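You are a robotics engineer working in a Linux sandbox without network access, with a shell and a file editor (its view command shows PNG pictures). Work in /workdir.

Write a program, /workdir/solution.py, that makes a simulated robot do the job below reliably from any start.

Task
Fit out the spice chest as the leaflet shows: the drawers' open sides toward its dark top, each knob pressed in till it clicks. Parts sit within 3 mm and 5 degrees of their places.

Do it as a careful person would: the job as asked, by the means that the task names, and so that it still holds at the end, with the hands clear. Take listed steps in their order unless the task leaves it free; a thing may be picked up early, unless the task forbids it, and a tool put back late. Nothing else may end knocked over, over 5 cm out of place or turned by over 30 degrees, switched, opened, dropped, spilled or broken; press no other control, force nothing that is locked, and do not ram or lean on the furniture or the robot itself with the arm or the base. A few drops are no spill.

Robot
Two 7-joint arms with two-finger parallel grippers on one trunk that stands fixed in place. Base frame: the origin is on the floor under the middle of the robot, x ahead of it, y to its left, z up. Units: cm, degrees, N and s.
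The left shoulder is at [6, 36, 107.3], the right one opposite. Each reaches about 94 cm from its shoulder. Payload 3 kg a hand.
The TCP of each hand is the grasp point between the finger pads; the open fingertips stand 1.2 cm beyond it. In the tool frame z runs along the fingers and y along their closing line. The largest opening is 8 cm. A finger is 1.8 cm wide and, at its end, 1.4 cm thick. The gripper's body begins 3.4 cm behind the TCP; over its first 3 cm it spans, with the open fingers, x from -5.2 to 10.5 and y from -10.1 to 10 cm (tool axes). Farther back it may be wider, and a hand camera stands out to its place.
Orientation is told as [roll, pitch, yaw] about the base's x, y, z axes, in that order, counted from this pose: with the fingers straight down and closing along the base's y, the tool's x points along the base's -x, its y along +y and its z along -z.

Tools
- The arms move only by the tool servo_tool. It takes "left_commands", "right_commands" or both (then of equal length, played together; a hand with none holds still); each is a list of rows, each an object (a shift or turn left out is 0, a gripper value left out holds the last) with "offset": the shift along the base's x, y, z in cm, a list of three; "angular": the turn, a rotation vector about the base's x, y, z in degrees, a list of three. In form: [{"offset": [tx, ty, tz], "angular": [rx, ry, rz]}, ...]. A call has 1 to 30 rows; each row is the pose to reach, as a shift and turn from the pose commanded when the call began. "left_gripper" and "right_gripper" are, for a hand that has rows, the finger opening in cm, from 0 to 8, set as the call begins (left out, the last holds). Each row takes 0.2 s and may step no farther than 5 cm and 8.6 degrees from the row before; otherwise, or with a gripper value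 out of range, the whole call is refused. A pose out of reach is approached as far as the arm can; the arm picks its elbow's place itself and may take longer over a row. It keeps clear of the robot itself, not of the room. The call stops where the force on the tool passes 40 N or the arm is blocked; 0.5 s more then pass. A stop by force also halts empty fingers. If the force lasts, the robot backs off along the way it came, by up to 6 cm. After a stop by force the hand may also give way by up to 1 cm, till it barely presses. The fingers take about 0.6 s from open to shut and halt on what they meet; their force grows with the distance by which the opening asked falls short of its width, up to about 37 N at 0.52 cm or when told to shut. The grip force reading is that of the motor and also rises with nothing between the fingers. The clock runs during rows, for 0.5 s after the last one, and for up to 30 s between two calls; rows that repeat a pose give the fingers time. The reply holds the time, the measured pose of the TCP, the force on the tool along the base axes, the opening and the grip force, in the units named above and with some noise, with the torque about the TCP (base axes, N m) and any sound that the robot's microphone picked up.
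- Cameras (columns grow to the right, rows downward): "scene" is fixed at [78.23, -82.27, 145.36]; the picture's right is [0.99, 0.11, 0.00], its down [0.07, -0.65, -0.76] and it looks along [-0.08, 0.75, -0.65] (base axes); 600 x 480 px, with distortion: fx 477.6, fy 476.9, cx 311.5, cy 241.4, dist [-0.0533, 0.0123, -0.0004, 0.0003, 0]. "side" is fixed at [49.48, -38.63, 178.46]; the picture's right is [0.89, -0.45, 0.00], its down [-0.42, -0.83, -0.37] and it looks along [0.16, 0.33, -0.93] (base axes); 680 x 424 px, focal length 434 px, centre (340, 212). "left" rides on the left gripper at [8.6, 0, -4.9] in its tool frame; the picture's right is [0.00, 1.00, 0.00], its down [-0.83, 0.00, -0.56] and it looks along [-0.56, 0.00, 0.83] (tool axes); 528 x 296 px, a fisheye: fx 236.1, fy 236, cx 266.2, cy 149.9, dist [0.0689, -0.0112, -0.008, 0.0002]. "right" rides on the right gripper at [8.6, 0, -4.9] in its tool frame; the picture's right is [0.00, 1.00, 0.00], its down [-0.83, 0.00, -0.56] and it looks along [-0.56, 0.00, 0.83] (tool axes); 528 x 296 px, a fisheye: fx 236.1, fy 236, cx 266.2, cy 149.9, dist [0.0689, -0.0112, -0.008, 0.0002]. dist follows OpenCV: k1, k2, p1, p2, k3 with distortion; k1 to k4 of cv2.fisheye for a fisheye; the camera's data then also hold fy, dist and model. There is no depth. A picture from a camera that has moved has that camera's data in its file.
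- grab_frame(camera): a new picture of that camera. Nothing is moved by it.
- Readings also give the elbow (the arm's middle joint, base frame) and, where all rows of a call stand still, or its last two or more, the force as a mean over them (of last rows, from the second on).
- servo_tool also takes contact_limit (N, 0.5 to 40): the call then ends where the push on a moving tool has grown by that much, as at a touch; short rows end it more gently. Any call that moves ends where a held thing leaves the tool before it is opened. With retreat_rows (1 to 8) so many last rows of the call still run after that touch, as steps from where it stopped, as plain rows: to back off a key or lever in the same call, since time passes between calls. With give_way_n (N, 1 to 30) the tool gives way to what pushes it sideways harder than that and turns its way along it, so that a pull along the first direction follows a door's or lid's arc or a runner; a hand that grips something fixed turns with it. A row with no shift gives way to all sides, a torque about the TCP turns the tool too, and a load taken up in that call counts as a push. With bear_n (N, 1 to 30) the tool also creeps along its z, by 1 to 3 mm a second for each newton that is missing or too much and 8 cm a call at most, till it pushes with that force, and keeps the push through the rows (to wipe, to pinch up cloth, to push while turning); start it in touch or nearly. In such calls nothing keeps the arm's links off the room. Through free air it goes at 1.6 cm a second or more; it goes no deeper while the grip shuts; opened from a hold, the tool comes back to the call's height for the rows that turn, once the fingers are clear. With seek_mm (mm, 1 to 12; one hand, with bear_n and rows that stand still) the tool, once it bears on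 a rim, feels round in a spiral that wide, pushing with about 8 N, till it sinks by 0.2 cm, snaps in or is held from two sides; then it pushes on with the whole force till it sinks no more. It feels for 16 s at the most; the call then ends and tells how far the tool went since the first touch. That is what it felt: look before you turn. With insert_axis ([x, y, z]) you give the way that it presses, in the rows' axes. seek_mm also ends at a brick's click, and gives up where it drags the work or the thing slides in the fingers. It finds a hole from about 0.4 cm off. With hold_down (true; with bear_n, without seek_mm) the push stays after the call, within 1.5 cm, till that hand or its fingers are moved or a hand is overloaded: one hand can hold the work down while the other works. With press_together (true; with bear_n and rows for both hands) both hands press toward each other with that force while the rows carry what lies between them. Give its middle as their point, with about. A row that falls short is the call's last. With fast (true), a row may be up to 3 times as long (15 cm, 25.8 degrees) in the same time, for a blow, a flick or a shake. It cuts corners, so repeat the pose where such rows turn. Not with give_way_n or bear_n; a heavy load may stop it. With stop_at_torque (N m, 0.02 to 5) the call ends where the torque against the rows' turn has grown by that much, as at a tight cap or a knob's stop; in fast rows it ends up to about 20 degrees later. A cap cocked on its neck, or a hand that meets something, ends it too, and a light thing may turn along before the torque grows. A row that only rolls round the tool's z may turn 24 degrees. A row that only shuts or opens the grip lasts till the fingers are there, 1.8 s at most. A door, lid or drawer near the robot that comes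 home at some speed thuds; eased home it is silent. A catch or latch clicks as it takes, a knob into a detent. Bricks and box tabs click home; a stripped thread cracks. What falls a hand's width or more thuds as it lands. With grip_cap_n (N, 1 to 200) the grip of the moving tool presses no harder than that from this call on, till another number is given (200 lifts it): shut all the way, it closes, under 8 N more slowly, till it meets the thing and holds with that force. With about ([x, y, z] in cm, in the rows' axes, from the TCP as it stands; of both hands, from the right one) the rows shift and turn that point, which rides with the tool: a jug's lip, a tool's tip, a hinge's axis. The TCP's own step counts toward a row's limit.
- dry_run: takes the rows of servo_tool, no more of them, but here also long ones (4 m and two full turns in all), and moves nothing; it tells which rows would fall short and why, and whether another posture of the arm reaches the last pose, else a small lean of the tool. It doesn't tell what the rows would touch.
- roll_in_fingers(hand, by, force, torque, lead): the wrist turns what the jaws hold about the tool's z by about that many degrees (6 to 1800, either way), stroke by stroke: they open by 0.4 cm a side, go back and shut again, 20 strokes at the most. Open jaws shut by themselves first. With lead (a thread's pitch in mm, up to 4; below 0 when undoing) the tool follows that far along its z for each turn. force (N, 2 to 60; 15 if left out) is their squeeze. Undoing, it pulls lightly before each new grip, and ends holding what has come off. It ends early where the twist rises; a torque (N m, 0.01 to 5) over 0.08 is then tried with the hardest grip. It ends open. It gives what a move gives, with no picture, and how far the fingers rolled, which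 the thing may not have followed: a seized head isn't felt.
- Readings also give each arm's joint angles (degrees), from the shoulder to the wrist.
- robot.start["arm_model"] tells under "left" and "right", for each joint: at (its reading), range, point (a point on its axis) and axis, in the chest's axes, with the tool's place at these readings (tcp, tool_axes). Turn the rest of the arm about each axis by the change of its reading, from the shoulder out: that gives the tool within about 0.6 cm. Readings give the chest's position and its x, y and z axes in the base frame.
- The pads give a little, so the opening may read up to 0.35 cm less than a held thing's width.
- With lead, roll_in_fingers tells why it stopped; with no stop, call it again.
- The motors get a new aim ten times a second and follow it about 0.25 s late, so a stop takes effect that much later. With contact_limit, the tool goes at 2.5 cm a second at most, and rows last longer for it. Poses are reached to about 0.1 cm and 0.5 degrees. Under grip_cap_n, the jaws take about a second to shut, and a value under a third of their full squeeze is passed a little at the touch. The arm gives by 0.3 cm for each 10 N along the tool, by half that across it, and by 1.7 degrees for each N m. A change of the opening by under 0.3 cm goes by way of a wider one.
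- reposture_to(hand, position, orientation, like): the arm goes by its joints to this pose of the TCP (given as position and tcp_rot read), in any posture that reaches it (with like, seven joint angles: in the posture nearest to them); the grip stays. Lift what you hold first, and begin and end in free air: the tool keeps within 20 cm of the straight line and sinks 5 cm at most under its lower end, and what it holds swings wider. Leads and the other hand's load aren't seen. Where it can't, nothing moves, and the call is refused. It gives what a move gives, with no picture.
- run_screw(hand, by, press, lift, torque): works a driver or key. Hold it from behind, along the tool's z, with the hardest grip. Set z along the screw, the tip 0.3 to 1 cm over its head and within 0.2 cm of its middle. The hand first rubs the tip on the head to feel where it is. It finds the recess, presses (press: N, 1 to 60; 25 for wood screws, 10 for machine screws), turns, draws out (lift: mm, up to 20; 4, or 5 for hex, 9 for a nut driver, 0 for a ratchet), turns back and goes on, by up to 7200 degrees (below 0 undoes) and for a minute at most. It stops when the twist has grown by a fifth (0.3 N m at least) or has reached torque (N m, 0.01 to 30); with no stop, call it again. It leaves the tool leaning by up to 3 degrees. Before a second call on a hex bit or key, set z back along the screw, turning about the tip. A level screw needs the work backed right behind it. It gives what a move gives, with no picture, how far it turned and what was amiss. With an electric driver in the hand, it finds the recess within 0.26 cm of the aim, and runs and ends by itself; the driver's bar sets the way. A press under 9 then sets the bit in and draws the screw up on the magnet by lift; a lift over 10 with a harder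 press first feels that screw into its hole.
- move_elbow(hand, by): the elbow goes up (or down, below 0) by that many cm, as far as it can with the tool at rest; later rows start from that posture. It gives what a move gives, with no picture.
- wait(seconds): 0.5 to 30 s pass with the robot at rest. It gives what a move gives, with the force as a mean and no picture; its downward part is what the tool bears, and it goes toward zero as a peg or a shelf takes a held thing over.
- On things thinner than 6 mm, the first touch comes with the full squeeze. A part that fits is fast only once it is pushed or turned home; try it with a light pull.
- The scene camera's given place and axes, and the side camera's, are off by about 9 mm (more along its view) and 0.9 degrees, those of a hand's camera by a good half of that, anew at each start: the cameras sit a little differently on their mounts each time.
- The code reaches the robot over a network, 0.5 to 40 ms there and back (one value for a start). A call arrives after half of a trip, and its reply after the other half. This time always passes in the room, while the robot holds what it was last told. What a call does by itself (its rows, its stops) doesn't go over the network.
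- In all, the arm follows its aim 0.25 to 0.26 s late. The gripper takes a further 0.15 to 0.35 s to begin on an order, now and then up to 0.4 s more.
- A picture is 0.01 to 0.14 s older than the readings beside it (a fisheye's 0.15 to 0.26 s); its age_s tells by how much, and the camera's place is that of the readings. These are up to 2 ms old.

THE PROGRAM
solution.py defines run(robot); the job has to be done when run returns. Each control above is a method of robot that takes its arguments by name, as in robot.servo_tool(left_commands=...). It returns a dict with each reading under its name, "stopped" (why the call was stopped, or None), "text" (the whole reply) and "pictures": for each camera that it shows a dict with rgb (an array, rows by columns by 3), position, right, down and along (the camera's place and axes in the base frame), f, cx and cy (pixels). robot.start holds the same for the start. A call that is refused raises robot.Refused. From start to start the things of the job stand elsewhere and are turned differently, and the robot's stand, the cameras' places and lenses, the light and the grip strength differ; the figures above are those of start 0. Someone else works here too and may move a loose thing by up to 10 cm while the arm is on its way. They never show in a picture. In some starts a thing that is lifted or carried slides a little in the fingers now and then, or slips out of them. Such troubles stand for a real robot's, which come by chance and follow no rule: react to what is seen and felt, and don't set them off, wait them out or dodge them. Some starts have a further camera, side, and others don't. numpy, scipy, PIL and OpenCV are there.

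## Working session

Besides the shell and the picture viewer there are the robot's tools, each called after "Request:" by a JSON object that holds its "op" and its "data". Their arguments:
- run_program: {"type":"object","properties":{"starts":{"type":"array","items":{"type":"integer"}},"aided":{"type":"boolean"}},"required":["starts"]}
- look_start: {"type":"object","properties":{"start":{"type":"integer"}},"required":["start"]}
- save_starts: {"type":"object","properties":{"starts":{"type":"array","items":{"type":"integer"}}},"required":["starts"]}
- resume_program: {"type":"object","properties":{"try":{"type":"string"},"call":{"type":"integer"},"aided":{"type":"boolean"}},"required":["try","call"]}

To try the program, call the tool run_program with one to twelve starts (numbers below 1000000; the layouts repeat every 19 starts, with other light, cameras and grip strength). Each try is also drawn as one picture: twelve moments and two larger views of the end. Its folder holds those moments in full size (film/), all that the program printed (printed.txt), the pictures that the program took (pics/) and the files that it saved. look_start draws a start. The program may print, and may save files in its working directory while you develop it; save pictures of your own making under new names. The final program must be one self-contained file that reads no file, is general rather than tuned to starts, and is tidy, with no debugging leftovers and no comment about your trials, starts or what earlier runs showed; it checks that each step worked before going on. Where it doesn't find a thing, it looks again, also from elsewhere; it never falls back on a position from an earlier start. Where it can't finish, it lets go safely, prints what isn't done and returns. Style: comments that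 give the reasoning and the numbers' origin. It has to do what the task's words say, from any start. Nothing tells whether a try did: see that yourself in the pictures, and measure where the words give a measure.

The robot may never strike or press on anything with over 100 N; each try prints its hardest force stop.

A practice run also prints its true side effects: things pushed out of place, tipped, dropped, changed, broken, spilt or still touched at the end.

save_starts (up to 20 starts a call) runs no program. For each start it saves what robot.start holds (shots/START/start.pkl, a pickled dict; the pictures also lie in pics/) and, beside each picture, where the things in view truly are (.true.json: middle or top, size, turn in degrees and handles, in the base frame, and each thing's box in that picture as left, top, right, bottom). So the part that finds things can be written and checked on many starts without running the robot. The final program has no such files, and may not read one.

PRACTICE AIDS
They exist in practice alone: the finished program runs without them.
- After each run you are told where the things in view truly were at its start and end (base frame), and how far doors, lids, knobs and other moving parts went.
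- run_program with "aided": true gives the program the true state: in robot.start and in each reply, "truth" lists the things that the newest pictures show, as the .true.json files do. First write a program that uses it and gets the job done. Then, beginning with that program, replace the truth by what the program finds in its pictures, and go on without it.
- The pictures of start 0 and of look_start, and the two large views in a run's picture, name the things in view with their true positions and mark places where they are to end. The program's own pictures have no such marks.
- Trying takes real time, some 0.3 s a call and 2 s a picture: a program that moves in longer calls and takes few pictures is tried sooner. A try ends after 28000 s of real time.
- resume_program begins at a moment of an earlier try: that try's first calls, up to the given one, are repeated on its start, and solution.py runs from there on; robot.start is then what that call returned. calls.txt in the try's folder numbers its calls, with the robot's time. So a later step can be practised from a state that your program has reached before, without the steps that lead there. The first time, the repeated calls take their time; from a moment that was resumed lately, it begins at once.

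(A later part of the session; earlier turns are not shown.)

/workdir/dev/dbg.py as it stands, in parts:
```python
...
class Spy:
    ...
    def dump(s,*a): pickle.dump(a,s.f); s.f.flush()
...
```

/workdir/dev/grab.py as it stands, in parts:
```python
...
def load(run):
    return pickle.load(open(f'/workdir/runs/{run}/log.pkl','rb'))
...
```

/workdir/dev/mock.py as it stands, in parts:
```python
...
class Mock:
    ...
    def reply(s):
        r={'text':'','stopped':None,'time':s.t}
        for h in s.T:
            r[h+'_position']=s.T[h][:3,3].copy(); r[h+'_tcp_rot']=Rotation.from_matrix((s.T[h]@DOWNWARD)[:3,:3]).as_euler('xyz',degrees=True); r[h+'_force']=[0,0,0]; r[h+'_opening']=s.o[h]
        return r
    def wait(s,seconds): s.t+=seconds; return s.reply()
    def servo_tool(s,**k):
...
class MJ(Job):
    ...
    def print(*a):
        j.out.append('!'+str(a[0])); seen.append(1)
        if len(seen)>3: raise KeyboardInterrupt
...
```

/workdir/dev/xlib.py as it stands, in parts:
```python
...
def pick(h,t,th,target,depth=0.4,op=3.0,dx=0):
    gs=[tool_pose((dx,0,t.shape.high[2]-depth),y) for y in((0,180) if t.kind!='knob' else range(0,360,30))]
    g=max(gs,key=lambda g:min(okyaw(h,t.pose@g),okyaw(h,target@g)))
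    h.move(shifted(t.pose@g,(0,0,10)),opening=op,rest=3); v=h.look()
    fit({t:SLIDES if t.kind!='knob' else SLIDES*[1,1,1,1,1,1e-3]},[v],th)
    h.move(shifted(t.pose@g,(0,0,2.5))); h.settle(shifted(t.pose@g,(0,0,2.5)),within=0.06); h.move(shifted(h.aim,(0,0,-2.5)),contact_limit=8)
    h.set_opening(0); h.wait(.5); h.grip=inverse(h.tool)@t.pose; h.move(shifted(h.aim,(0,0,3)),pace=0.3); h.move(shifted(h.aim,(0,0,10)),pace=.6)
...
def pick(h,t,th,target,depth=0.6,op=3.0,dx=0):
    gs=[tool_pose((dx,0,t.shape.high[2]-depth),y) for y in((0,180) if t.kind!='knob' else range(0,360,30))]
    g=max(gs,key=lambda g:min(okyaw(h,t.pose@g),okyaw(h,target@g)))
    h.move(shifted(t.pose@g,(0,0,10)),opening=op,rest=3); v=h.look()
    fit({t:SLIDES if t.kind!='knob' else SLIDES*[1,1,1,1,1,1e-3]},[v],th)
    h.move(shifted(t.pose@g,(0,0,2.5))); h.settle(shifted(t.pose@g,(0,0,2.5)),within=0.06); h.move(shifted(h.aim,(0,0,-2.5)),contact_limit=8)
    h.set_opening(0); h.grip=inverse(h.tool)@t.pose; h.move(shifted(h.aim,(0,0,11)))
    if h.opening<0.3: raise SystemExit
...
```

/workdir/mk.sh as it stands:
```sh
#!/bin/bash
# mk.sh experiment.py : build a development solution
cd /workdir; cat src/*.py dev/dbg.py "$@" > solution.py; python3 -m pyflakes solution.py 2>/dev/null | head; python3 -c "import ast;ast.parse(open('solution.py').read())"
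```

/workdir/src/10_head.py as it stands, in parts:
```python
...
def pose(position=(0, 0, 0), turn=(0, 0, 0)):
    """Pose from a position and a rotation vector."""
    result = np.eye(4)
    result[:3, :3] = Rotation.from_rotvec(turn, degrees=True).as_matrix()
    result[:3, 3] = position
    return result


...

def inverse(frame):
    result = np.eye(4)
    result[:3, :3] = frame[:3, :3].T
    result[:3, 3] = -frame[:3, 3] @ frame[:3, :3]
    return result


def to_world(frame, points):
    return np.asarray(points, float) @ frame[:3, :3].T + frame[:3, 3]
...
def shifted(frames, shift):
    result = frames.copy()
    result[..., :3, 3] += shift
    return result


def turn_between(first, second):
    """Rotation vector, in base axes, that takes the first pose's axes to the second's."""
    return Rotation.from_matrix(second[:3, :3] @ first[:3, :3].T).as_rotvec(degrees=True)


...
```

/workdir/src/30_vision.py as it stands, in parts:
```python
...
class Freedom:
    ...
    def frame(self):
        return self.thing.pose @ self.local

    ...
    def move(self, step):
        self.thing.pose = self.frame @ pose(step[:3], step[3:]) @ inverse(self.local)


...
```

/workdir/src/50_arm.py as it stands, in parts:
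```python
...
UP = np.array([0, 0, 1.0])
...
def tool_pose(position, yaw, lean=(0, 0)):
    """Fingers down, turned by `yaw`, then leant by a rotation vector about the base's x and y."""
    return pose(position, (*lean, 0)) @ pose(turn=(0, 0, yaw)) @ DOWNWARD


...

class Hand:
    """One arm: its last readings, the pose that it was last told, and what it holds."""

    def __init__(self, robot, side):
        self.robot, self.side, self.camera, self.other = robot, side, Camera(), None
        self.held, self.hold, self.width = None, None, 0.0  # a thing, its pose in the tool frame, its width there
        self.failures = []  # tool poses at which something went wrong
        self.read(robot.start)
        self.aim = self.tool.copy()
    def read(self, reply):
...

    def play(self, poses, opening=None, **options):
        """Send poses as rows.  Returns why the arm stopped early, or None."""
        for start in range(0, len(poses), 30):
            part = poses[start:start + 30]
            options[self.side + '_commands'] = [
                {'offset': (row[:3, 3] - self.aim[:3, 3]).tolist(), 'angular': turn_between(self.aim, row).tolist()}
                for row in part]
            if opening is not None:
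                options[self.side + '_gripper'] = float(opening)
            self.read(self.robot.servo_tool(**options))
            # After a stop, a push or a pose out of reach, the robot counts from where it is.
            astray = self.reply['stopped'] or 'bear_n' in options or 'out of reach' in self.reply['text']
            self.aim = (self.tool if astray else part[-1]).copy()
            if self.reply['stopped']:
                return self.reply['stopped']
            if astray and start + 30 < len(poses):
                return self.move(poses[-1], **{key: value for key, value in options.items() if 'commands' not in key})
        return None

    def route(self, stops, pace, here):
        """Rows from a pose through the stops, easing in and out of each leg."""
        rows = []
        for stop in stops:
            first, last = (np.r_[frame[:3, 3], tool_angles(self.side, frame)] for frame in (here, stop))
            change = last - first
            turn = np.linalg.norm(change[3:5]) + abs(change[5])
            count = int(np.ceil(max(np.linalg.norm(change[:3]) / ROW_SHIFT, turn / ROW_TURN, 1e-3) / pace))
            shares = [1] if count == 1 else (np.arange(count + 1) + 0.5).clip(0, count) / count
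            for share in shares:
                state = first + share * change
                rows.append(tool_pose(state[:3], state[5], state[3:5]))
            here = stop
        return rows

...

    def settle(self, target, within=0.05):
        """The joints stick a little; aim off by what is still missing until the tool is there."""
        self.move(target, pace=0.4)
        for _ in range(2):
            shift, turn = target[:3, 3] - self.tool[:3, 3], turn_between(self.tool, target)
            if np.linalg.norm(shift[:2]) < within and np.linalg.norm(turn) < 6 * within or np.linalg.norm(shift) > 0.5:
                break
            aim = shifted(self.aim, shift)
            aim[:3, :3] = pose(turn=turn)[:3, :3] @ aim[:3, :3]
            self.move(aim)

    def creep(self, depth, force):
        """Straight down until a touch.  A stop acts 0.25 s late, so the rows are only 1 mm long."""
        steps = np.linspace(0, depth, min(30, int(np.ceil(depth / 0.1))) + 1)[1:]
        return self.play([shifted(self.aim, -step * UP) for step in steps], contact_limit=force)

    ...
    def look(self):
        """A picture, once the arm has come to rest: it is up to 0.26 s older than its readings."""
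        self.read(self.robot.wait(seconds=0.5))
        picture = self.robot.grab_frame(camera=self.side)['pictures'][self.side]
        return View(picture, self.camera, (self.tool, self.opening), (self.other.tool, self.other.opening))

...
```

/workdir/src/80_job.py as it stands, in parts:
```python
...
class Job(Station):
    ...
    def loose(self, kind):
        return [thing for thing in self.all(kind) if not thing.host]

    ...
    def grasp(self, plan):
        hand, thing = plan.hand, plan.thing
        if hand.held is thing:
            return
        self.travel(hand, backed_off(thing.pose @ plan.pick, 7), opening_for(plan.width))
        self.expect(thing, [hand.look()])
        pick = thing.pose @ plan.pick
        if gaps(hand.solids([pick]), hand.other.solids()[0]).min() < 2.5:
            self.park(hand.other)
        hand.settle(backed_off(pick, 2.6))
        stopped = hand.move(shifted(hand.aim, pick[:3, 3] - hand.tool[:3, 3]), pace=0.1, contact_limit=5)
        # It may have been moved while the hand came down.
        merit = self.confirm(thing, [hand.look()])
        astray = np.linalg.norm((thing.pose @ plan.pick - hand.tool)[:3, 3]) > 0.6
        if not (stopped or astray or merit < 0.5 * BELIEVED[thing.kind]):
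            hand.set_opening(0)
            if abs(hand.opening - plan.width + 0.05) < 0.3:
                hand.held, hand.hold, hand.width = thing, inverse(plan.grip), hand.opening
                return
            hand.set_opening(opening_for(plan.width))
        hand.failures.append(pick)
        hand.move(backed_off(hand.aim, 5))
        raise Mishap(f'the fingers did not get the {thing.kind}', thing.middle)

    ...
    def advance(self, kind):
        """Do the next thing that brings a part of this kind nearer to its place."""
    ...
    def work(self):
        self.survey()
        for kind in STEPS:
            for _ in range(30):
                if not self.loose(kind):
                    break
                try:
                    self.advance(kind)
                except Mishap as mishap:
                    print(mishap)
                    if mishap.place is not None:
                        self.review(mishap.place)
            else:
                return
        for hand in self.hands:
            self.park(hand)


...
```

View /workdir/start0/pics/000_scene.png

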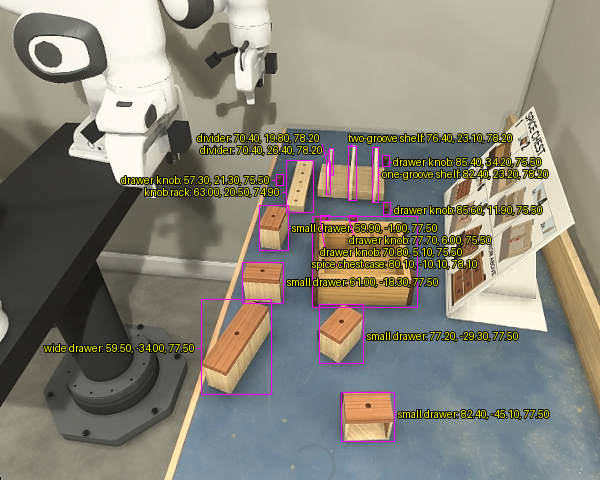

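```bash
cd /workdir; sed -n 1,140p runs/011_start4/log.txt | cut -c1-200 | grep -v "^#.* pic" | sed -n 18,110p
```

```text
#48 68.8 r n14 {'gripper': 8.0} [61.88 -3.99 97.98] [ 2.5  7.3 20.3] F [ 0.  -0.5  0.6] o 8.0 
#51 73.2 r n10  [ 45.12 -37.85 103.97] [-0.1  0.  -0.1] F [-0.4 -0.4 -0.3] o 8.0 
#52 104.8 r n5 {'gripper': 8.0} [ 53.12 -37.68  92.69] [ -0.1 -10.   20. ] F [-1.1  0.3  0.2] o 8.0 
#55 111.5 r n24 {'gripper': 8.0} [84.5  -5.66 89.78] [ -14.6    7.2 -175.2] F [-0.2  0.3  0.2] o 8.0 
#58 119.3 r n27 {'gripper': 8.0} [77.38 -2.8  89.12] [ -0.2 -10.    0.1] F [-0.8  0.1 -0.5] o 8.0 
#61 121.2 r n1 {'gripper': 8.0} [77.38 -2.8  89.12] [ -0.2 -10.    0.1] F [-0.4 -0.9 -0.7] o 8.0 
#64 128.3 r n27 {'gripper': 8.0} [84.42 -5.79 89.79] [ -14.8    7.3 -175.3] F [-0.5  0.6 -0.1] o 8.0 
STOCK  c(67.5,-6.8,93) wd(61.5,-34.5,-73)[-3.  3.] sd(82.6,-2.8,-90)[-3. -3.] sd(77.3,-25.1,120)[-7.  7.] sd(79.2,-40.5,92)[ 0. 14.] sd(88.4,-38.1,22)[0. 6.] r(63.0,20.5,90) ls(89.4,22.8,-95)[-13.   0
>> advance lower shelf
>> slide rest@[83.4 23.4 75.2]  [-5.  1.  0.]
>> grasp left upper shelf@[83.4 23.4 78.2] cost 0.2 w 0.8 at [83.41 23.36 81.1 ] [  0.  -0. -95.]
#67 137.8 l n13 {'gripper': 2.3} [83.6  23.13 87.86] [  0.    0.1 -95. ] F [0.5 0.3 0. ] o 2.3 
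<< confirm upper shelf@[83.4 23.3 78.2]  = 0.91 moved [ 0.02 -0.07] -0.1
#70 140.3 l n4  [83.55 23.26 83.72] [  0.    0.1 -94.8] F [ 0.7  0.  -0.2] o 2.3 
#71 141.1 l n1  [83.38 23.23 83.64] [  0.    0.1 -95.4] F [0.2 0.3 0.7] o 2.3 
#72 141.8 l n1  [83.35 23.35 83.77] [  0.2  -0.4 -94.8] F [0.  0.5 0.5] o 2.3 
#73 143.7 l n7 {'t_limit': 5} [83.43 23.3  81.09] [  0.2  -0.4 -94.8] F [0.5 0.3 1. ] o 2.3 
<< confirm upper shelf@[83.4 23.3 78.2]  = 0.85 moved [ 0.01 -0.03] 0.0
#76 146.0 l n1 {'gripper': 0.0} [83.43 23.3  81.11] [  0.2  -0.4 -94.8] F [-0.2  0.5 -0.1] o 0.79 
#77 149.2 l n13 {'t_limit': 15} [78.45 24.33 81.1 ] [  0.3  -0.3 -94.8] F [ 1.  -0.6  3. ] o 0.79 
#78 150.3 l n1 {'gripper': 2.3} [78.45 24.34 81.  ] [  0.1  -0.3 -94.9] F [ 0.1 -0.7  0.5] o 2.26 
#79 151.6 l n4  [78.4  24.35 84.02] [  0.1  -0.3 -94.8] F [ 0.3 -0.1  0.2] o 2.26 
>> review [78.45 24.39 75.25]
#80 153.8 l n7 {'gripper': 8.0} [74.84 30.72 99.4 ] [ -0.2   4.  -60. ] F [-0.1 -0.5 -0.2] o 7.95 
#83 158.8 l n17 {'gripper': 8.0} [74.87 18.14 99.31] [ 0.3  4.1 60.1] F [ 0.7 -0.1 -0.6] o 7.95 
<< confirm rack@[63.  20.5 74.9]  = 0.94 moved [0.01 0.02] 0.0
<< confirm lower shelf@[84.5 23.8 78.2]  = 0.90 moved [ 0.1  -0.06] -0.0
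<< confirm upper shelf@[78.4 24.4 78.2]  = 0.81 moved [-0.04  0.08] 0.0
<< confirm rest@[78.4 24.4 75.2]  = 0.89 moved [-0.   -0.04] 0.1
<< confirm divider@[72.3 21.6 78.2]  = 0.89 moved [ 0.1  -0.03] 0.2
<< confirm divider@[72.9 28.1 78.2]  = 0.85 moved [ 0.09 -0.16] -0.5
<< confirm knob@[64.4 37.3 75.5]  = 0.83 moved [-0.   -0.03] -0.2
<< confirm knob@[82.6 39.  75.5]  = 0.87 moved [ 0.04 -0.02] -0.1
<< confirm knob@[57.5 28.9 75.5]  = 0.89 moved [-0.   -0.03] -0.2
<< confirm knob@[72.8  9.5 75.5]  = 0.89 moved [-0.02  0.06] 0.0
#86 167.3 r n27  [ 44.84 -38.14 103.83] [-0.1  0.1  0. ] F [-0.2  0.1 -0.1] o 8.0 
#87 170.0 l n11 {'gripper': 8.0} [73.94 -3.03 92.76] [  0.2 -10.1   0.2] F [ 0.3 -1.5 -0.2] o 7.95 
#90 176.5 l n24 {'gripper': 8.0} [83.28  0.74 89.77] [  14.6    7.1 -164.8] F [-0.2 -0.4  0.1] o 7.95 
#93 183.1 l n24 {'gripper': 8.0} [77.29 -2.83 89.2 ] [ -0.1 -10.1   0.1] F [-0.4 -0.6  0. ] o 7.95 
#96 189.7 l n24 {'gripper': 8.0} [83.32  0.56 89.82] [  14.5    7.3 -164.7] F [-0.2  0.3 -0.3] o 7.95 
STOCK  c(67.5,-6.8,93) wd(61.5,-34.5,-73)[-3.  3.] sd(82.6,-2.8,-90)[-6. -3.] sd(77.3,-25.1,120)[-13.   7.] sd(79.2,-40.5,92)[ 0. 14.] sd(88.4,-38.1,22)[0. 6.] r(63.0,20.5,90) ls(84.5,23.8,-95)[-24.  
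<< slide = True moved [-4.97  0.99] 0.1
>> advance lower shelf
>> grasp left lower shelf@[84.5 23.8 78.2] cost 1.3 w 0.8 at [84.5  23.82 81.1 ] [ 0. -0. 85.]
#99 197.7 l n30 {'gripper': 2.3} [84.33 20.7  88.46] [-2.2  0.4 51.9] F [ 0.3 -0.1  0.3] o 2.31 
#100 199.2 l n5 {'gripper': 2.3} [84.46 23.7  88.11] [-0.1 -0.1 85.4] F [0.5 0.1 0.6] o 2.31 
<< confirm lower shelf@[84.5 23.9 78.2]  = 0.89 moved [-0.02  0.13] 0.1
#103 201.7 l n4  [84.32 24.05 83.74] [-0.2 -0.1 85.3] F [ 1.7 -0.5  0.2] o 2.31 
#104 202.5 l n1  [84.52 23.93 83.72] [ 0.3  0.1 85.3] F [-0.8  0.  -0.8] o 2.31 
#105 203.2 l n1  [84.54 23.95 83.62] [-0.1  0.  84.9] F [ 0.4  0.7 -0.4] o 2.31 
#106 205.1 l n7 {'t_limit': 5} [84.5  23.84 81.13] [ 0.  0. 85.] F [0.2 0.3 0.7] o 2.31 
<< confirm lower shelf@[84.5 24.  78.2]  = 0.80 moved [0.02 0.01] -0.1
#109 207.4 l n1 {'gripper': 0.0} [84.49 23.84 81.12] [ 0.  0. 85.] F [ 0.7 -0.2 -0.2] o 0.76 
#110 209.0 l n5  [84.53 23.84 83.71] [ 0.  0. 85.] F [-0.3  0.8 -0.6] o 0.76 
>> insert left [-0.   -2.7   0.58]
#111 215.0 l n27  [70.01 -6.74 89.43] [  0.2   0.  -86.9] F [-0.7 -0.9 -0.5] o 0.76 
#112 217.6 r n10 {'gripper': 8.0} [ 56.21 -18.27  96.61] [  0.  -30.1  40.1] F [-0.4 -0.8  0.3] o 8.0 
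<< watch left [70.17 -6.72 80.98] = True 
<< confirm case@[67.5 -6.9 78.1]  = 0.87 moved [ 0.02 -0.05] -0.1
<< gauge left True  = 0.76 hold [-0.06 -0.03  0.21  0.31 -0.07  0.17] case [ 0.03 -0.05] -0.1 in case [ 0.   -2.52  8.82]
#117 221.3 l n1  [70.15 -6.71 88.48] [  0.3   0.  -87.4] F [ 1.1  0.  -0.7] o 0.76 
#118 222.1 l n1  [70.16 -6.81 88.38] [  0.2   0.  -86.8] F [ 0.2  0.2 -0.8] o 0.76 
#119 222.8 l n1  [70.24 -6.67 88.59] [  0.2   0.  -86.8] F [ 0.2 -0.3  0.1] o 0.76 
#120 224.9 l n12 {'t_limit': 2.5} [70.31 -6.7  88.06] [  0.4  -0.1 -87. ] F [-0.2  0.1  0.5] o 0.76 ["stopped in row 8 (left hand): the force on the tool changed by as much as was asked; the commanded
#121 230.2 l n24 {'bear_n': 3} [70.32 -6.64 86.73] [  0.3   0.2 -87. ] F [ 0.2 -1.6 -1.2] o 0.76 
<< enter left 7.00  0 = True 
<< confirm case@[67.6 -6.8 78.1]  = 0.84 moved [0.1 0.1] 0.2
<< gauge left True  = 0.73 hold [-0.   -0.01  0.05 -0.06  0.11 -0.02] case [0.11 0.1 ] 0.2 in case [-0.02 -2.7   6.05]
#126 237.2 l n16 {'t_limit': 7} [70.29 -6.64 81.34] [  0.2   0.4 -87.1] F [-1.5 -1.1 -0.9] o 0.76 
<< lower left True    = True 
#127 238.1 l n1 {'gripper': 2.3} [70.35 -6.64 81.33] [  0.4   0.3 -87. ] F [-0.4 -0.4  0.4] o 2.28 
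#128 239.4 l n4  [70.27 -6.58 84.24] [  0.4   0.3 -87. ] F [ 0.3 -0.1  0.2] o 2.28 
#129 240.6 l n1 {'gripper': 0.0} [70.26 -6.59 84.23] [  0.4   0.3 -87. ] F [-0.2 -0.4 -0.1] o 0.02 
#130 241.3 l n1  [70.17 -6.71 85.14] [  0.4   0.3 -87. ] F [ 1.2 -0.5 -0.2] o 0.02 
#131 243.2 l n7 {'t_limit': 6} [70.24 -6.58 83.09] [  0.4   0.3 -87. ] F [ 0.  -0.6 -0.2] o 0.02 
#132 245.4 l n9 {'t_limit': 8} [70.3  -6.66 82.85] [  0.4   0.3 -87. ] F [-0.1 -0.1  0.9] o 0.02 ["stopped in row 8 (left hand): the force on the tool changed by as much as was asked; the commanded po
#133 246.1 l n1  [70.15 -6.46 86.79] [  0.4   0.4 -87. ] F [-0.2  0.  -1.4] o 0.02 
<< press left lower shelf@[70.3 -6.7 78.1] = 0.06 
>> advance upper shelf
>> grasp left upper shelf@[78.4 24.4 78.2] cost 0.0 w 0.8 at [78.44 24.38 81.1 ] [  0.  -0. -95.]
#134 248.5 l n8 {'gripper': 2.3} [78.38 24.33 88.34] [  0.1   0.1 -95. ] F [-0.5 -0.2  0. ] o 2.29 
<< confirm upper shelf@[78.5 24.3 78.2]  = 0.90 moved [ 0.03 -0.04] 0.2
#137 251.0 l n4  [78.59 24.4  83.73] [  0.2   0.2 -94.9] F [ 0.2 -0.3  0.3] o 2.29 
#138 251.7 l n1  [78.51 24.23 83.76] [ -0.3   0.  -94.9] F [ 0.4  0.4 -1.2] o 2.29 
#139 252.5 l n1  [78.44 24.42 83.66] [  0.4  -0.3 -94.4] F [ 0.2 -0.5 -0.6] o 2.29 
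#140 254.6 l n7 {'t_limit': 5} [78.31 24.25 81.09] [  0.3  -0.3 -94.4] F [ 0.1 -0.4 -0.5] o 2.29 
```

```bash
cd /workdir; python3 - <<'E'
import re
p='src/10_head.py'; s=open(p).read()
s=s.replace('''def inverse(frame):
    result = np.eye(4)
    result[:3, :3] = frame[:3, :3].T
    result[:3, 3] = -frame[:3, 3] @ frame[:3, :3]
    return result
''','''def inverse(frame):
    return np.linalg.inv(frame)


def rigid(frame):
    """The pose with the rounding errors of many products taken out of its axes."""
    return pose(frame[:3, 3], Rotation.from_matrix(frame[:3, :3]).as_rotvec(degrees=True))
''')
open(p,'w').write(s)
p='src/30_vision.py'; s=open(p).read()
s=s.replace("self.thing.pose = self.frame @ pose(step[:3], step[3:]) @ inverse(self.local)","self.thing.pose = rigid(self.frame @ pose(step[:3], step[3:]) @ inverse(self.local))")
open(p,'w').write(s)
E
cat > dev/x6.py <<'E'
def run(robot):
    global SPY
    h=Hand(robot,'left'); h.other=Hand(robot,'right')
    rng=np.random.default_rng(1)
    def err(T): return np.r_[h.tool[:3,3]-T[:3,3],turn_between(T,h.tool)]
    out=[]
    for trial in range(24):
        T=tool_pose((rng.uniform(62,80),rng.uniform(-8,25),rng.uniform(97,100)),rng.uniform(-150,60))
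        mode=trial%4
        h.move(shifted(T,2*UP))
        E=[err(shifted(T,2*UP))]
        if mode==0:
            h.move(T,pace=.4); E.append(err(T))
        elif mode==1:
            h.move(T,pace=.05); E.append(err(T))
        elif mode==2:
            h.play([shifted(T,[0.5*(1-k/8)*np.cos(k*1.6),0.5*(1-k/8)*np.sin(k*1.6),0]) for k in range(9)]); E.append(err(T))
        elif mode==3:
            h.play([T]*8); E.append(err(T))
        for k in range(5):
            h.read(robot.wait(seconds=0.5)); E.append(err(T))
        h.play([h.aim]); E.append(err(T))
        h.play([shifted(h.aim,-.1*k*UP) for k in range(1,7)],contact_limit=5); E.append(err(shifted(T,-.6*UP)))
        h.play([shifted(h.aim,-.1*k*UP) for k in range(1,7)],contact_limit=5); E.append(err(shifted(T,-1.2*UP)))
        out.append((mode,np.array(E)))
    pickle.dump(out,open('out.pkl','wb'))
E
./mk.sh dev/x6.py
```

```text
(no output)
```

Request:
{"op": "run_program", "data": {"starts": [0], "aided": true}}

```text
start 0: the program ran to its end; ended at 340 s after 240 calls; force stops 0; side effects: none; picture: runs/012_start0/film.png
truly, at the start (base frame, cm): spice chest case middle [80.1, -10.1, 78.1], turned 95.0 degrees; one-groove shelf middle [82.4, 23.2, 78.2], turned -90.0 degrees; two-groove shelf middle [76.4, 23.1, 78.2], turned -90.0 degrees; divider middle [70.4, 26.4, 78.2], turned -90.0 degrees; divider middle [70.4, 19.8, 78.2], turned -90.0 degrees; wide drawer middle [59.5, -34.0, 77.5], turned 73.0 degrees; small drawer middle [61.0, -18.3, 77.5], turned 1.0 degrees; small drawer middle [82.4, -45.1, 77.5], turned -171.0 degrees; small drawer middle [59.9, -1.0, 77.5], turned 84.0 degrees; small drawer middle [77.2, -29.3, 77.5], turned 60.0 degrees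; drawer knob middle [77.7, 6.0, 75.5], turned -40.0 degrees; drawer knob middle [85.4, 34.2, 75.5], turned -104.0 degrees; drawer knob middle [57.3, 21.3, 75.5], turned -143.0 degrees; drawer knob middle [70.8, 5.1, 75.5], turned 107.0 degrees; drawer knob middle [85.6, 11.9, 75.5], turned 97.0 degrees; knob rack middle [63.0, 20.5, 74.9], turned -90.0 degrees
truly, at the end (base frame, cm): spice chest case middle [80.1, -10.1, 78.1], turned 95.0 degrees; one-groove shelf middle [82.4, 23.2, 78.2], turned -90.0 degrees; two-groove shelf middle [76.4, 23.1, 78.2], turned -90.0 degrees; divider middle [70.4, 26.4, 78.2], turned -90.0 degrees; divider middle [70.4, 19.8, 78.2], turned -90.0 degrees; wide drawer middle [59.5, -34.0, 77.5], turned 73.0 degrees; small drawer middle [61.0, -18.3, 77.5], turned 1.0 degrees; small drawer middle [82.4, -45.1, 77.5], turned -171.0 degrees; small drawer middle [59.9, -1.0, 77.5], turned 84.0 degrees; small drawer middle [77.2, -29.3, 77.5], turned 60.0 degrees; drawer knob middle [77.7, 6.0, 75.5], turned -40.0 degrees; drawer knob middle [85.4, 34.2, 75.5], turned -104.0 degrees; drawer knob middle [57.3, 21.3, 75.5], turned -143.0 degrees; drawer knob middle [70.8, 5.1, 75.5], turned 107.0 degrees; drawer knob middle [85.6, 11.9, 75.5], turned 97.0 degrees; knob rack middle [63.0, 20.5, 74.9], turned -90.0 degrees
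```

```bash
cd /workdir; python3 - <<'E'
import pickle,numpy as np
np.set_printoptions(precision=2,suppress=True,linewidth=200)
o=pickle.load(open('runs/012_start0/out.pkl','rb'))
for m in range(4):
    E=np.array([e for k,e in o if k==m])
    print(m,'xy',np.sqrt((E[...,:2]**2).sum(-1).mean(0)),'z',np.sqrt((E[...,2]**2).mean(0)),'\n   rot',np.sqrt((E[...,3:]**2).sum(-1).mean(0)))
print(o[0][1]);print(o[1][1]);print(o[6][1])
E
```

```text
0 xy [0.08 0.05 0.05 0.05 0.05 0.05 0.05 0.05 0.03 0.04] z [0.05 0.06 0.06 0.06 0.06 0.06 0.06 0.06 0.05 0.04] 
   rot [0.25 0.24 0.25 0.25 0.25 0.25 0.25 0.25 0.25 0.25]
1 xy [1.41 1.38 1.38 1.38 1.38 1.38 1.38 1.38 1.36 1.39] z [0.7  0.12 0.12 0.12 0.12 0.12 0.12 0.12 0.1  0.09] 
   rot [2.08 1.87 1.87 1.87 1.87 1.87 1.87 1.87 1.87 1.87]
2 xy [0.07 0.04 0.04 0.04 0.04 0.04 0.04 0.04 0.05 0.05] z [0.06 0.03 0.03 0.03 0.03 0.03 0.03 0.03 0.04 0.03] 
   rot [0.27 0.22 0.23 0.24 0.24 0.24 0.24 0.24 0.24 0.24]
3 xy [0.07 0.07 0.06 0.07 0.07 0.06 0.07 0.06 0.05 0.04] z [0.06 0.02 0.02 0.02 0.03 0.03 0.02 0.03 0.04 0.03] 
   rot [0.24 0.17 0.17 0.17 0.17 0.17 0.17 0.17 0.17 0.17]
[[-0.04 -0.04  0.03 -0.01  0.14 -0.22]
 [ 0.07  0.03  0.01 -0.01  0.14 -0.22]
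 [ 0.08  0.03  0.04 -0.01  0.14 -0.22]
 [ 0.08  0.03  0.04 -0.01  0.14 -0.22]
 [ 0.08  0.03  0.03 -0.01  0.14 -0.22]
 [ 0.08  0.03  0.03 -0.01  0.14 -0.22]
 [ 0.08  0.03  0.03 -0.01  0.14 -0.22]
 [ 0.08  0.03  0.03 -0.01  0.14 -0.22]
 [-0.    0.    0.06 -0.01  0.14 -0.22]
 [-0.01  0.01  0.01 -0.01  0.14 -0.22]]
[[-0.02  0.    0.07  0.22 -0.23 -0.03]
 [-0.03  0.02 -0.    0.18 -0.14  0.17]
 [-0.03  0.02  0.02  0.18 -0.14  0.17]
 [-0.03  0.02  0.02  0.18 -0.14  0.17]
 [-0.03  0.02  0.02  0.18 -0.14  0.17]
 [-0.03  0.02  0.02  0.18 -0.14  0.17]
 [-0.03  0.02  0.02  0.18 -0.14  0.17]
 [-0.03  0.02  0.02  0.18 -0.14  0.17]
 [-0.02  0.01  0.01  0.18 -0.14  0.17]
 [ 0.01  0.02 -0.02  0.18 -0.14  0.17]]
[[ 0.01 -0.02 -0.    0.09 -0.2   0.05]
 [-0.01  0.05  0.02  0.09 -0.2   0.15]
 [-0.01  0.05  0.03  0.09 -0.2   0.15]
 [-0.01  0.05  0.02  0.09 -0.2   0.25]
 [-0.01  0.05  0.02  0.09 -0.2   0.25]
 [-0.01  0.05  0.02  0.09 -0.2   0.25]
 [-0.01  0.05  0.02  0.09 -0.2   0.25]
 [-0.01  0.05  0.03  0.09 -0.2   0.25]
 [-0.02  0.04 -0.02  0.09 -0.2   0.25]
 [-0.03 -0.04 -0.    0.09 -0.2   0.25]]
```

Request:
{"op": "run_program", "data": {"starts": [4], "aided": true}}

```text
start 4: the program ran to its end; ended at 348 s after 240 calls; force stops 0; side effects: none; picture: runs/013_start4/film.png
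truly, at the start (base frame, cm): spice chest case middle [67.5, -6.9, 78.1], turned 93.0 degrees; one-groove shelf middle [89.4, 22.8, 78.2], turned -95.0 degrees; two-groove shelf middle [83.5, 23.3, 78.2], turned -95.0 degrees; divider middle [77.8, 27.1, 78.2], turned -95.0 degrees; divider middle [77.2, 20.6, 78.2], turned -95.0 degrees; wide drawer middle [61.6, -34.5, 77.5], turned -73.0 degrees; small drawer middle [77.4, -25.1, 77.5], turned 120.0 degrees; small drawer middle [79.2, -40.5, 77.5], turned 92.0 degrees; small drawer middle [82.7, -2.8, 77.5], turned 90.0 degrees; small drawer middle [88.4, -38.1, 77.5], turned 22.0 degrees; drawer knob middle [82.6, 39.0, 75.5], turned 5.0 degrees; drawer knob middle [56.5, 20.6, 75.5], turned -56.0 degrees; drawer knob middle [64.4, 37.3, 75.5], turned 39.0 degrees; drawer knob middle [57.5, 28.9, 75.5], turned -22.0 degrees; drawer knob middle [72.8, 9.4, 75.5], turned 115.0 degrees; knob rack middle [63.0, 20.5, 74.9], turned -90.0 degrees
truly, at the end (base frame, cm): spice chest case middle [67.5, -6.9, 78.1], turned 93.0 degrees; one-groove shelf middle [89.4, 22.8, 78.2], turned -95.0 degrees; two-groove shelf middle [83.5, 23.3, 78.2], turned -95.0 degrees; divider middle [77.8, 27.1, 78.2], turned -95.0 degrees; divider middle [77.2, 20.6, 78.2], turned -95.0 degrees; wide drawer middle [61.6, -34.5, 77.5], turned -73.0 degrees; small drawer middle [77.4, -25.1, 77.5], turned 120.0 degrees; small drawer middle [79.2, -40.5, 77.5], turned 92.0 degrees; small drawer middle [82.7, -2.8, 77.5], turned 90.0 degrees; small drawer middle [88.4, -38.1, 77.5], turned 22.0 degrees; drawer knob middle [82.6, 39.0, 75.5], turned 5.0 degrees; drawer knob middle [56.5, 20.6, 75.5], turned -56.0 degrees; drawer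 knob middle [64.4, 37.3, 75.5], turned 39.0 degrees; drawer knob middle [57.5, 28.9, 75.5], turned -22.0 degrees; drawer knob middle [72.8, 9.4, 75.5], turned 115.0 degrees; knob rack middle [63.0, 20.5, 74.9], turned -90.0 degrees
```

```bash
cd /workdir; python3 - <<'E'
import pickle,numpy as np
np.set_printoptions(precision=2,suppress=True,linewidth=200)
for r in ('012_start0','013_start4'):
  o=pickle.load(open(f'runs/{r}/out.pkl','rb'))
  print([ (i,e[0].round(1)) for i,(k,e) in enumerate(o) if np.abs(e[:,:2]).max()>.5])
  o=[(k,e) for k,e in o if np.abs(e[:,:2]).max()<.5]
  for m in range(4):
    E=np.array([e for k,e in o if k==m])
    print(m,'xy',np.sqrt((E[...,:2]**2).sum(-1).mean(0)),'z',np.sqrt((E[...,2]**2).mean(0)),'\n   rot',np.sqrt((E[...,3:]**2).sum(-1).mean(0)))
print(o[0][1]);print(o[1][1]);print(o[6][1])
rng=np.random.default_rng(1)
print([np.round([rng.uniform(62,80),rng.uniform(-8,25),rng.uniform(97,100),rng.uniform(-150,60)]) for k in range(24)][1::4])
E
```

```text
[(21, array([-1.6,  3.1, -1.7,  0. ,  0. ,  5.1]))]
0 xy [0.08 0.05 0.05 0.05 0.05 0.05 0.05 0.05 0.03 0.04] z [0.05 0.06 0.06 0.06 0.06 0.06 0.06 0.06 0.05 0.04] 
   rot [0.25 0.24 0.25 0.25 0.25 0.25 0.25 0.25 0.25 0.25]
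1 xy [0.03 0.05 0.05 0.05 0.05 0.05 0.05 0.05 0.03 0.03] z [0.06 0.02 0.03 0.03 0.03 0.03 0.03 0.03 0.03 0.03] 
   rot [0.28 0.24 0.24 0.24 0.24 0.24 0.24 0.24 0.25 0.25]
2 xy [0.07 0.04 0.04 0.04 0.04 0.04 0.04 0.04 0.05 0.05] z [0.06 0.03 0.03 0.03 0.03 0.03 0.03 0.03 0.04 0.03] 
   rot [0.27 0.22 0.23 0.24 0.24 0.24 0.24 0.24 0.24 0.24]
3 xy [0.07 0.07 0.06 0.07 0.07 0.06 0.07 0.06 0.05 0.04] z [0.06 0.02 0.02 0.02 0.03 0.03 0.02 0.03 0.04 0.03] 
   rot [0.24 0.17 0.17 0.17 0.17 0.17 0.17 0.17 0.17 0.17]
[(17, array([-0.3, -1.8, -0.2, -0. , -0. ,  1.5])), (21, array([-1.8,  3. , -1.6,  0.1, -0. ,  4.9]))]
0 xy [0.14 0.11 0.1  0.1  0.1  0.1  0.1  0.1  0.12 0.1 ] z [0.12 0.09 0.07 0.08 0.08 0.08 0.08 0.08 0.05 0.04] 
   rot [0.27 0.21 0.2  0.2  0.2  0.2  0.2  0.2  0.2  0.21]
1 xy [0.11 0.09 0.08 0.08 0.08 0.08 0.08 0.08 0.11 0.1 ] z [0.03 0.09 0.1  0.1  0.1  0.1  0.1  0.1  0.08 0.04] 
   rot [0.25 0.2  0.2  0.2  0.2  0.2  0.2  0.2  0.2  0.22]
2 xy [0.17 0.1  0.1  0.1  0.1  0.1  0.1  0.1  0.09 0.07] z [0.07 0.06 0.07 0.06 0.06 0.06 0.06 0.06 0.07 0.05] 
   rot [0.26 0.24 0.24 0.24 0.24 0.24 0.24 0.24 0.25 0.26]
3 xy [0.12 0.13 0.13 0.13 0.13 0.13 0.13 0.13 0.1  0.07] z [0.09 0.08 0.09 0.09 0.09 0.09 0.09 0.09 0.08 0.05] 
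   rot [0.25 0.22 0.22 0.22 0.21 0.22 0.24 0.22 0.24 0.22]
[[-0.02 -0.08  0.01  0.13  0.15  0.08]
 [ 0.01 -0.06 -0.    0.13  0.15 -0.12]
 [ 0.01 -0.05  0.01  0.13  0.15 -0.12]
 [ 0.01 -0.05  0.01  0.13  0.15 -0.12]
 [ 0.01 -0.05  0.01  0.13  0.15 -0.12]
 [ 0.01 -0.05  0.01  0.13  0.15 -0.12]
 [ 0.01 -0.05  0.01  0.13  0.15 -0.12]
 [ 0.01 -0.05  0.01  0.13  0.15 -0.12]
 [ 0.02  0.07  0.08  0.13  0.15 -0.12]
 [-0.08 -0.01  0.03  0.13  0.15 -0.12]]
[[-0.07 -0.04  0.05  0.09 -0.18 -0.23]
 [ 0.07  0.01  0.04 -0.   -0.22 -0.03]
 [ 0.07  0.    0.05 -0.   -0.22 -0.03]
 [ 0.06  0.    0.04 -0.   -0.22 -0.03]
 [ 0.07  0.    0.04 -0.   -0.22 -0.03]
 [ 0.07  0.    0.04 -0.   -0.22 -0.03]
 [ 0.07  0.    0.04 -0.   -0.22 -0.03]
 [ 0.07  0.    0.04 -0.   -0.22 -0.03]
 [ 0.03 -0.11 -0.02 -0.   -0.22 -0.03]
 [ 0.09  0.05 -0.01 -0.   -0.22 -0.03]]
[[-0.13  0.01 -0.    0.1  -0.1  -0.25]
 [ 0.04 -0.08  0.07  0.1  -0.1  -0.05]
 [ 0.04 -0.07  0.09  0.1  -0.1  -0.05]
 [ 0.04 -0.07  0.08  0.1  -0.1  -0.05]
 [ 0.04 -0.07  0.08  0.1  -0.1  -0.05]
 [ 0.04 -0.07  0.08  0.1  -0.1  -0.05]
 [ 0.04 -0.07  0.08  0.1  -0.1  -0.05]
 [ 0.04 -0.07  0.08  0.1  -0.1  -0.05]
 [ 0.03 -0.03 -0.05  0.1  -0.1  -0.05]
 [-0.02  0.04  0.01  0.09 -0.2  -0.05]]
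[array([ 68.,   6.,  99., -64.]), array([76.,  1., 98., 56.]), array([  63.,    9.,   98., -137.]), array([  65.,   18.,   98., -133.]), array([ 76.,  24.,  97., -49.]), array([  77.,   -6.,   99., -115.])]
```

```bash
cd /workdir; grep -h -o "stopped in row.*" runs/*/calls.txt runs/*/log.txt runs/*/printed.txt 2>/dev/null | sed 's/row [0-9]*/row N/' | cut -c1-330| sort | uniq -c | sort -rn | head -12; head -c 1500 runs/011_start4/calls.txt; python3 - <<'E'
import pickle,numpy as np
np.set_printoptions(precision=2,suppress=True,linewidth=200)
o=pickle.load(open(f'runs/013_start4/out.pkl','rb')); print(o[17][1][[0,1,2,9]])
E
```

```text
     91 stopped in row N (left hand): the force on the tool changed by as much as was asked; the commanded pose now lies on the row's line, as far along as the tool got"]
     19 stopped in row N (left hand): the force on the tool changed by as much as was asked; the commanded pose now lies on the row's line, as far along as the tool got ["stopped in row 7 (left hand): the force on the tool changed by as much as was asked; the commanded pose now lies on the row's line, as far along as the tool got"]
     17 stopped in row N (right hand): the force on the tool changed by as much as was asked; the commanded pose now lies on the row's line, as far along as the tool got"]
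     13 stopped in row N (left hand): the force on the tool changed by as much as was asked; the commanded pose now lies on the row's line, as far along as th"]
     10 stopped in row N (right hand): the force on the tool changed by as much as was asked; the commanded pose now lies on the row's line, as far along as the tool got ["stopped in row 7 (right hand): the force on the tool changed by as much as was asked; the commanded pose now lies on the row's line, as far along as the tool got"]
      7 stopped in row N (left hand): the force on the tool changed by as much as was asked; the commanded pose now lies on the row's line, as far along as the tool got ["stopped in row 6 (left hand): the force on the tool changed by as much as was asked; the commanded pose now lies on the row's line, as far along as the tool got"]
      6 stopped in row N (left hand): the force on the tool passed its limit at 40 N (the readings are from after the stop); the commanded pose is now the measured one ['stops so far: 1, the hardest at 40 N', 'stopped in row 7 (left hand): the force on the tool passed its limit at 40 N (the readings are from after the stop); the command
      5 stopped in row N (left hand): the held thing left the tool; the commanded pose is now the measured one']
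      5 stopped in row N (left hand): the force on the tool changed by as much as was asked; the commanded pose now lies on the row's line, as far along as the tool got ['stops so far: 1, the hardest at 40 N', "stopped in row 7 (left hand): the force on the tool changed by as much as was asked; the commanded pose now lies on the row's l
      4 stopped in row N (left hand): the force on the tool passed its limit at 40 N (the readings are from after the stop); the commanded pose is now the measured one ['stops so far: 2, the hardest at 40 N', 'stopped in row 7 (left hand): the force on the tool passed its limit at 40 N (the readings are from after the stop); the command
      4 stopped in row N (left hand): it sank and bears again, or is held from two sides; the commanded pose is now the measured one']
      3 stopped in row N (left hand): the force on the tool changed by as much as was asked; the commanded pose now lies on the row's line, as far along as the tool got ['stops so far: 2, the hardest at 40 N', "stopped in row 7 (left hand): the force on the tool changed by as much as was asked; the commanded pose now lies on the row's l
1 1.8 s servo_tool
2 3.2 s servo_tool
3 4.2 s wait
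4 4.2 s grab_frame
5 7.2 s servo_tool
6 8.2 s wait
7 8.2 s grab_frame
8 11.6 s servo_tool
9 12.6 s wait
10 12.7 s grab_frame
11 16.2 s servo_tool
12 17.3 s wait
13 17.3 s grab_frame
14 20.7 s servo_tool
15 21.7 s wait
16 21.7 s grab_frame
17 23.7 s servo_tool
18 24.7 s wait
19 24.7 s grab_frame
20 28.5 s servo_tool
21 29.5 s wait
22 29.5 s grab_frame
23 32.9 s servo_tool
24 33.9 s wait
25 33.9 s grab_frame
26 36.6 s servo_tool
27 38.2 s servo_tool
28 39.2 s wait
29 39.2 s grab_frame
30 42.2 s servo_tool
31 43.2 s wait
32 43.2 s grab_frame
33 46.6 s servo_tool
34 47.6 s wait
35 47.7 s grab_frame
36 51.2 s servo_tool
37 52.2 s wait
38 52.3 s grab_frame
39 55.6 s servo_tool
40 56.7 s wait
41 56.7 s grab_frame
42 59.4 s servo_tool
43 60.4 s wait
44 60.5 s grab_frame
45 64.2 s servo_tool
46 65.2 s wait
47 65.3 s grab_frame
48 68.8 s servo_tool
49 69.8 s wait
50 69.8 s grab_frame
51 73.2 s servo_tool
52 104.8 s servo_tool
53 105.8 s wait
54 105.8 s grab_frame
55 111.5 s servo_tool
56 112.5 s wait
57 112.5 s grab_frame
58 119.3 s servo_tool
59 120.3 s wait
60 120.3 s grab_frame
61 121.2 s servo_tool
62 122.2 s wait
63 122.2 s grab_frame
64 128.3 s servo_tool
65 129.4 s wait
66 129.4 s grab_frame
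67 137.8 s servo_tool
68 138.8 s wait
69 138.9 s grab_frame
70 140.3 s servo_tool
71 141.1 s servo_tool
72 141.8 s servo_tool
73 143.7 s servo_tool
74 144.8 s wait
75 144.8 s grab_frame
76 146.0 s servo_tool
77 149.2 s servo_tool
78 150.3 s [[-0.33 -1.78 -0.2  -0.   -0.    1.54]
 [-0.17 -1.24  0.73  0.13 -0.15  0.54]
 [-0.17 -1.26  0.74  0.06 -0.22  0.54]
 [-0.32 -1.21  0.76  0.13 -0.15  0.54]]
```

```bash
cd /workdir; python3 - <<'E'
p='src/50_arm.py'; s=open(p).read()
a=s.index("    def play(self"); b=s.index("    def route(self")
s=s[:a]+'''    def play(self, poses, opening=None, **options):
        """Send poses as rows.  Returns why the arm stopped early, or None."""
        for start in range(0, len(poses), 30):
            part = poses[start:start + 30]
            rows = {self.side + '_commands': [
                {'offset': (row[:3, 3] - self.aim[:3, 3]).tolist(), 'angular': turn_between(self.aim, row).tolist()}
                for row in part]}
            if opening is not None:
                rows[self.side + '_gripper'] = float(opening)
            self.read(self.robot.servo_tool(**rows, **options))
            stopped, text = self.reply['stopped'], self.reply['text']
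            if "on the row's line" in text:
                self.aim = nearest_on([self.aim] + part, self.tool)
            elif stopped or 'bear_n' in options or 'out of reach' in text:  # the robot now counts from where it is
                self.aim = self.tool.copy()
            else:
                self.aim = part[-1].copy()
                continue
            return stopped if stopped or start + 30 >= len(poses) else self.move(poses[-1], **options)
        return None

'''+s[b:]
a=s.index("    def settle(self"); b=s.index("    def creep(self")
s=s[:a]+'''    def pause(self):
        """Let the arm come to rest.  Rows count from the pose last commanded, which is not reported,
        so `aim` is drawn toward the readings: only in part where sticking joints explain the miss."""
        self.read(self.robot.wait(seconds=0.5))
        shift, turn = self.tool[:3, 3] - self.aim[:3, 3], turn_between(self.aim, self.tool)
        self.aim = between(self.aim, self.tool, 0.3 if np.linalg.norm(shift) < 0.3 and np.linalg.norm(turn) < 1 else 1)

    def settle(self, target):
        """Go to a pose as exactly as the joints allow."""
        self.move(target, pace=0.4)
        for _ in range(2):
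            self.pause()
            if np.linalg.norm(target[:2, 3] - self.tool[:2, 3]) < 0.12:
                break
            self.move(target)

'''+s[b:]
s=s.replace('''        self.read(self.robot.wait(seconds=0.5))
        picture''','''        self.pause()
        picture''')
s=s.replace('''class Hand:''','''def between(first, second, share):
    step = pose(turn=share * turn_between(first, second))
    result = step @ first
    result[:3, 3] = first[:3, 3] + share * (second[:3, 3] - first[:3, 3])
    return result


def nearest_on(path, frame):
    """The pose along a path of poses that comes nearest to this one's place."""
    points = np.array(path)[:, :3, 3]
    legs = np.diff(points, axis=0)
    shares = np.clip(((frame[:3, 3] - points[:-1]) * legs).sum(axis=1) / ((legs ** 2).sum(axis=1) + 1e-9), 0, 1)
    k = np.linalg.norm(points[:-1] + shares[:, None] * legs - frame[:3, 3], axis=1).argmin()
    return between(path[k], path[k + 1], shares[k])


class Hand:''')
open(p,'w').write(s)
p='src/80_job.py'; s=open(p).read()
s=s.replace("hand.move(shifted(hand.aim, pick[:3, 3] - hand.tool[:3, 3]), pace=0.1, contact_limit=5)","hand.move(pick, pace=0.1, contact_limit=5)")
s=s.replace("hand.tool)[:3, 3]) > 0.6","hand.tool)[:3, 3]) > 1.0")
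s=s.replace('''            for _ in range(30):
                if not self.loose(kind):
                    break
                try:
                    self.advance(kind)
                except Mishap as mishap:
                    print(mishap)
''','''            troubles = 0
            for _ in range(30):
                if not self.loose(kind):
                    break
                try:
                    self.advance(kind)
                except Mishap as mishap:
                    print(mishap)
                    troubles += 1
                    if troubles > 5:
                        return
''')
open(p,'w').write(s)
E
./mk.sh
```

```text
(no output)
```

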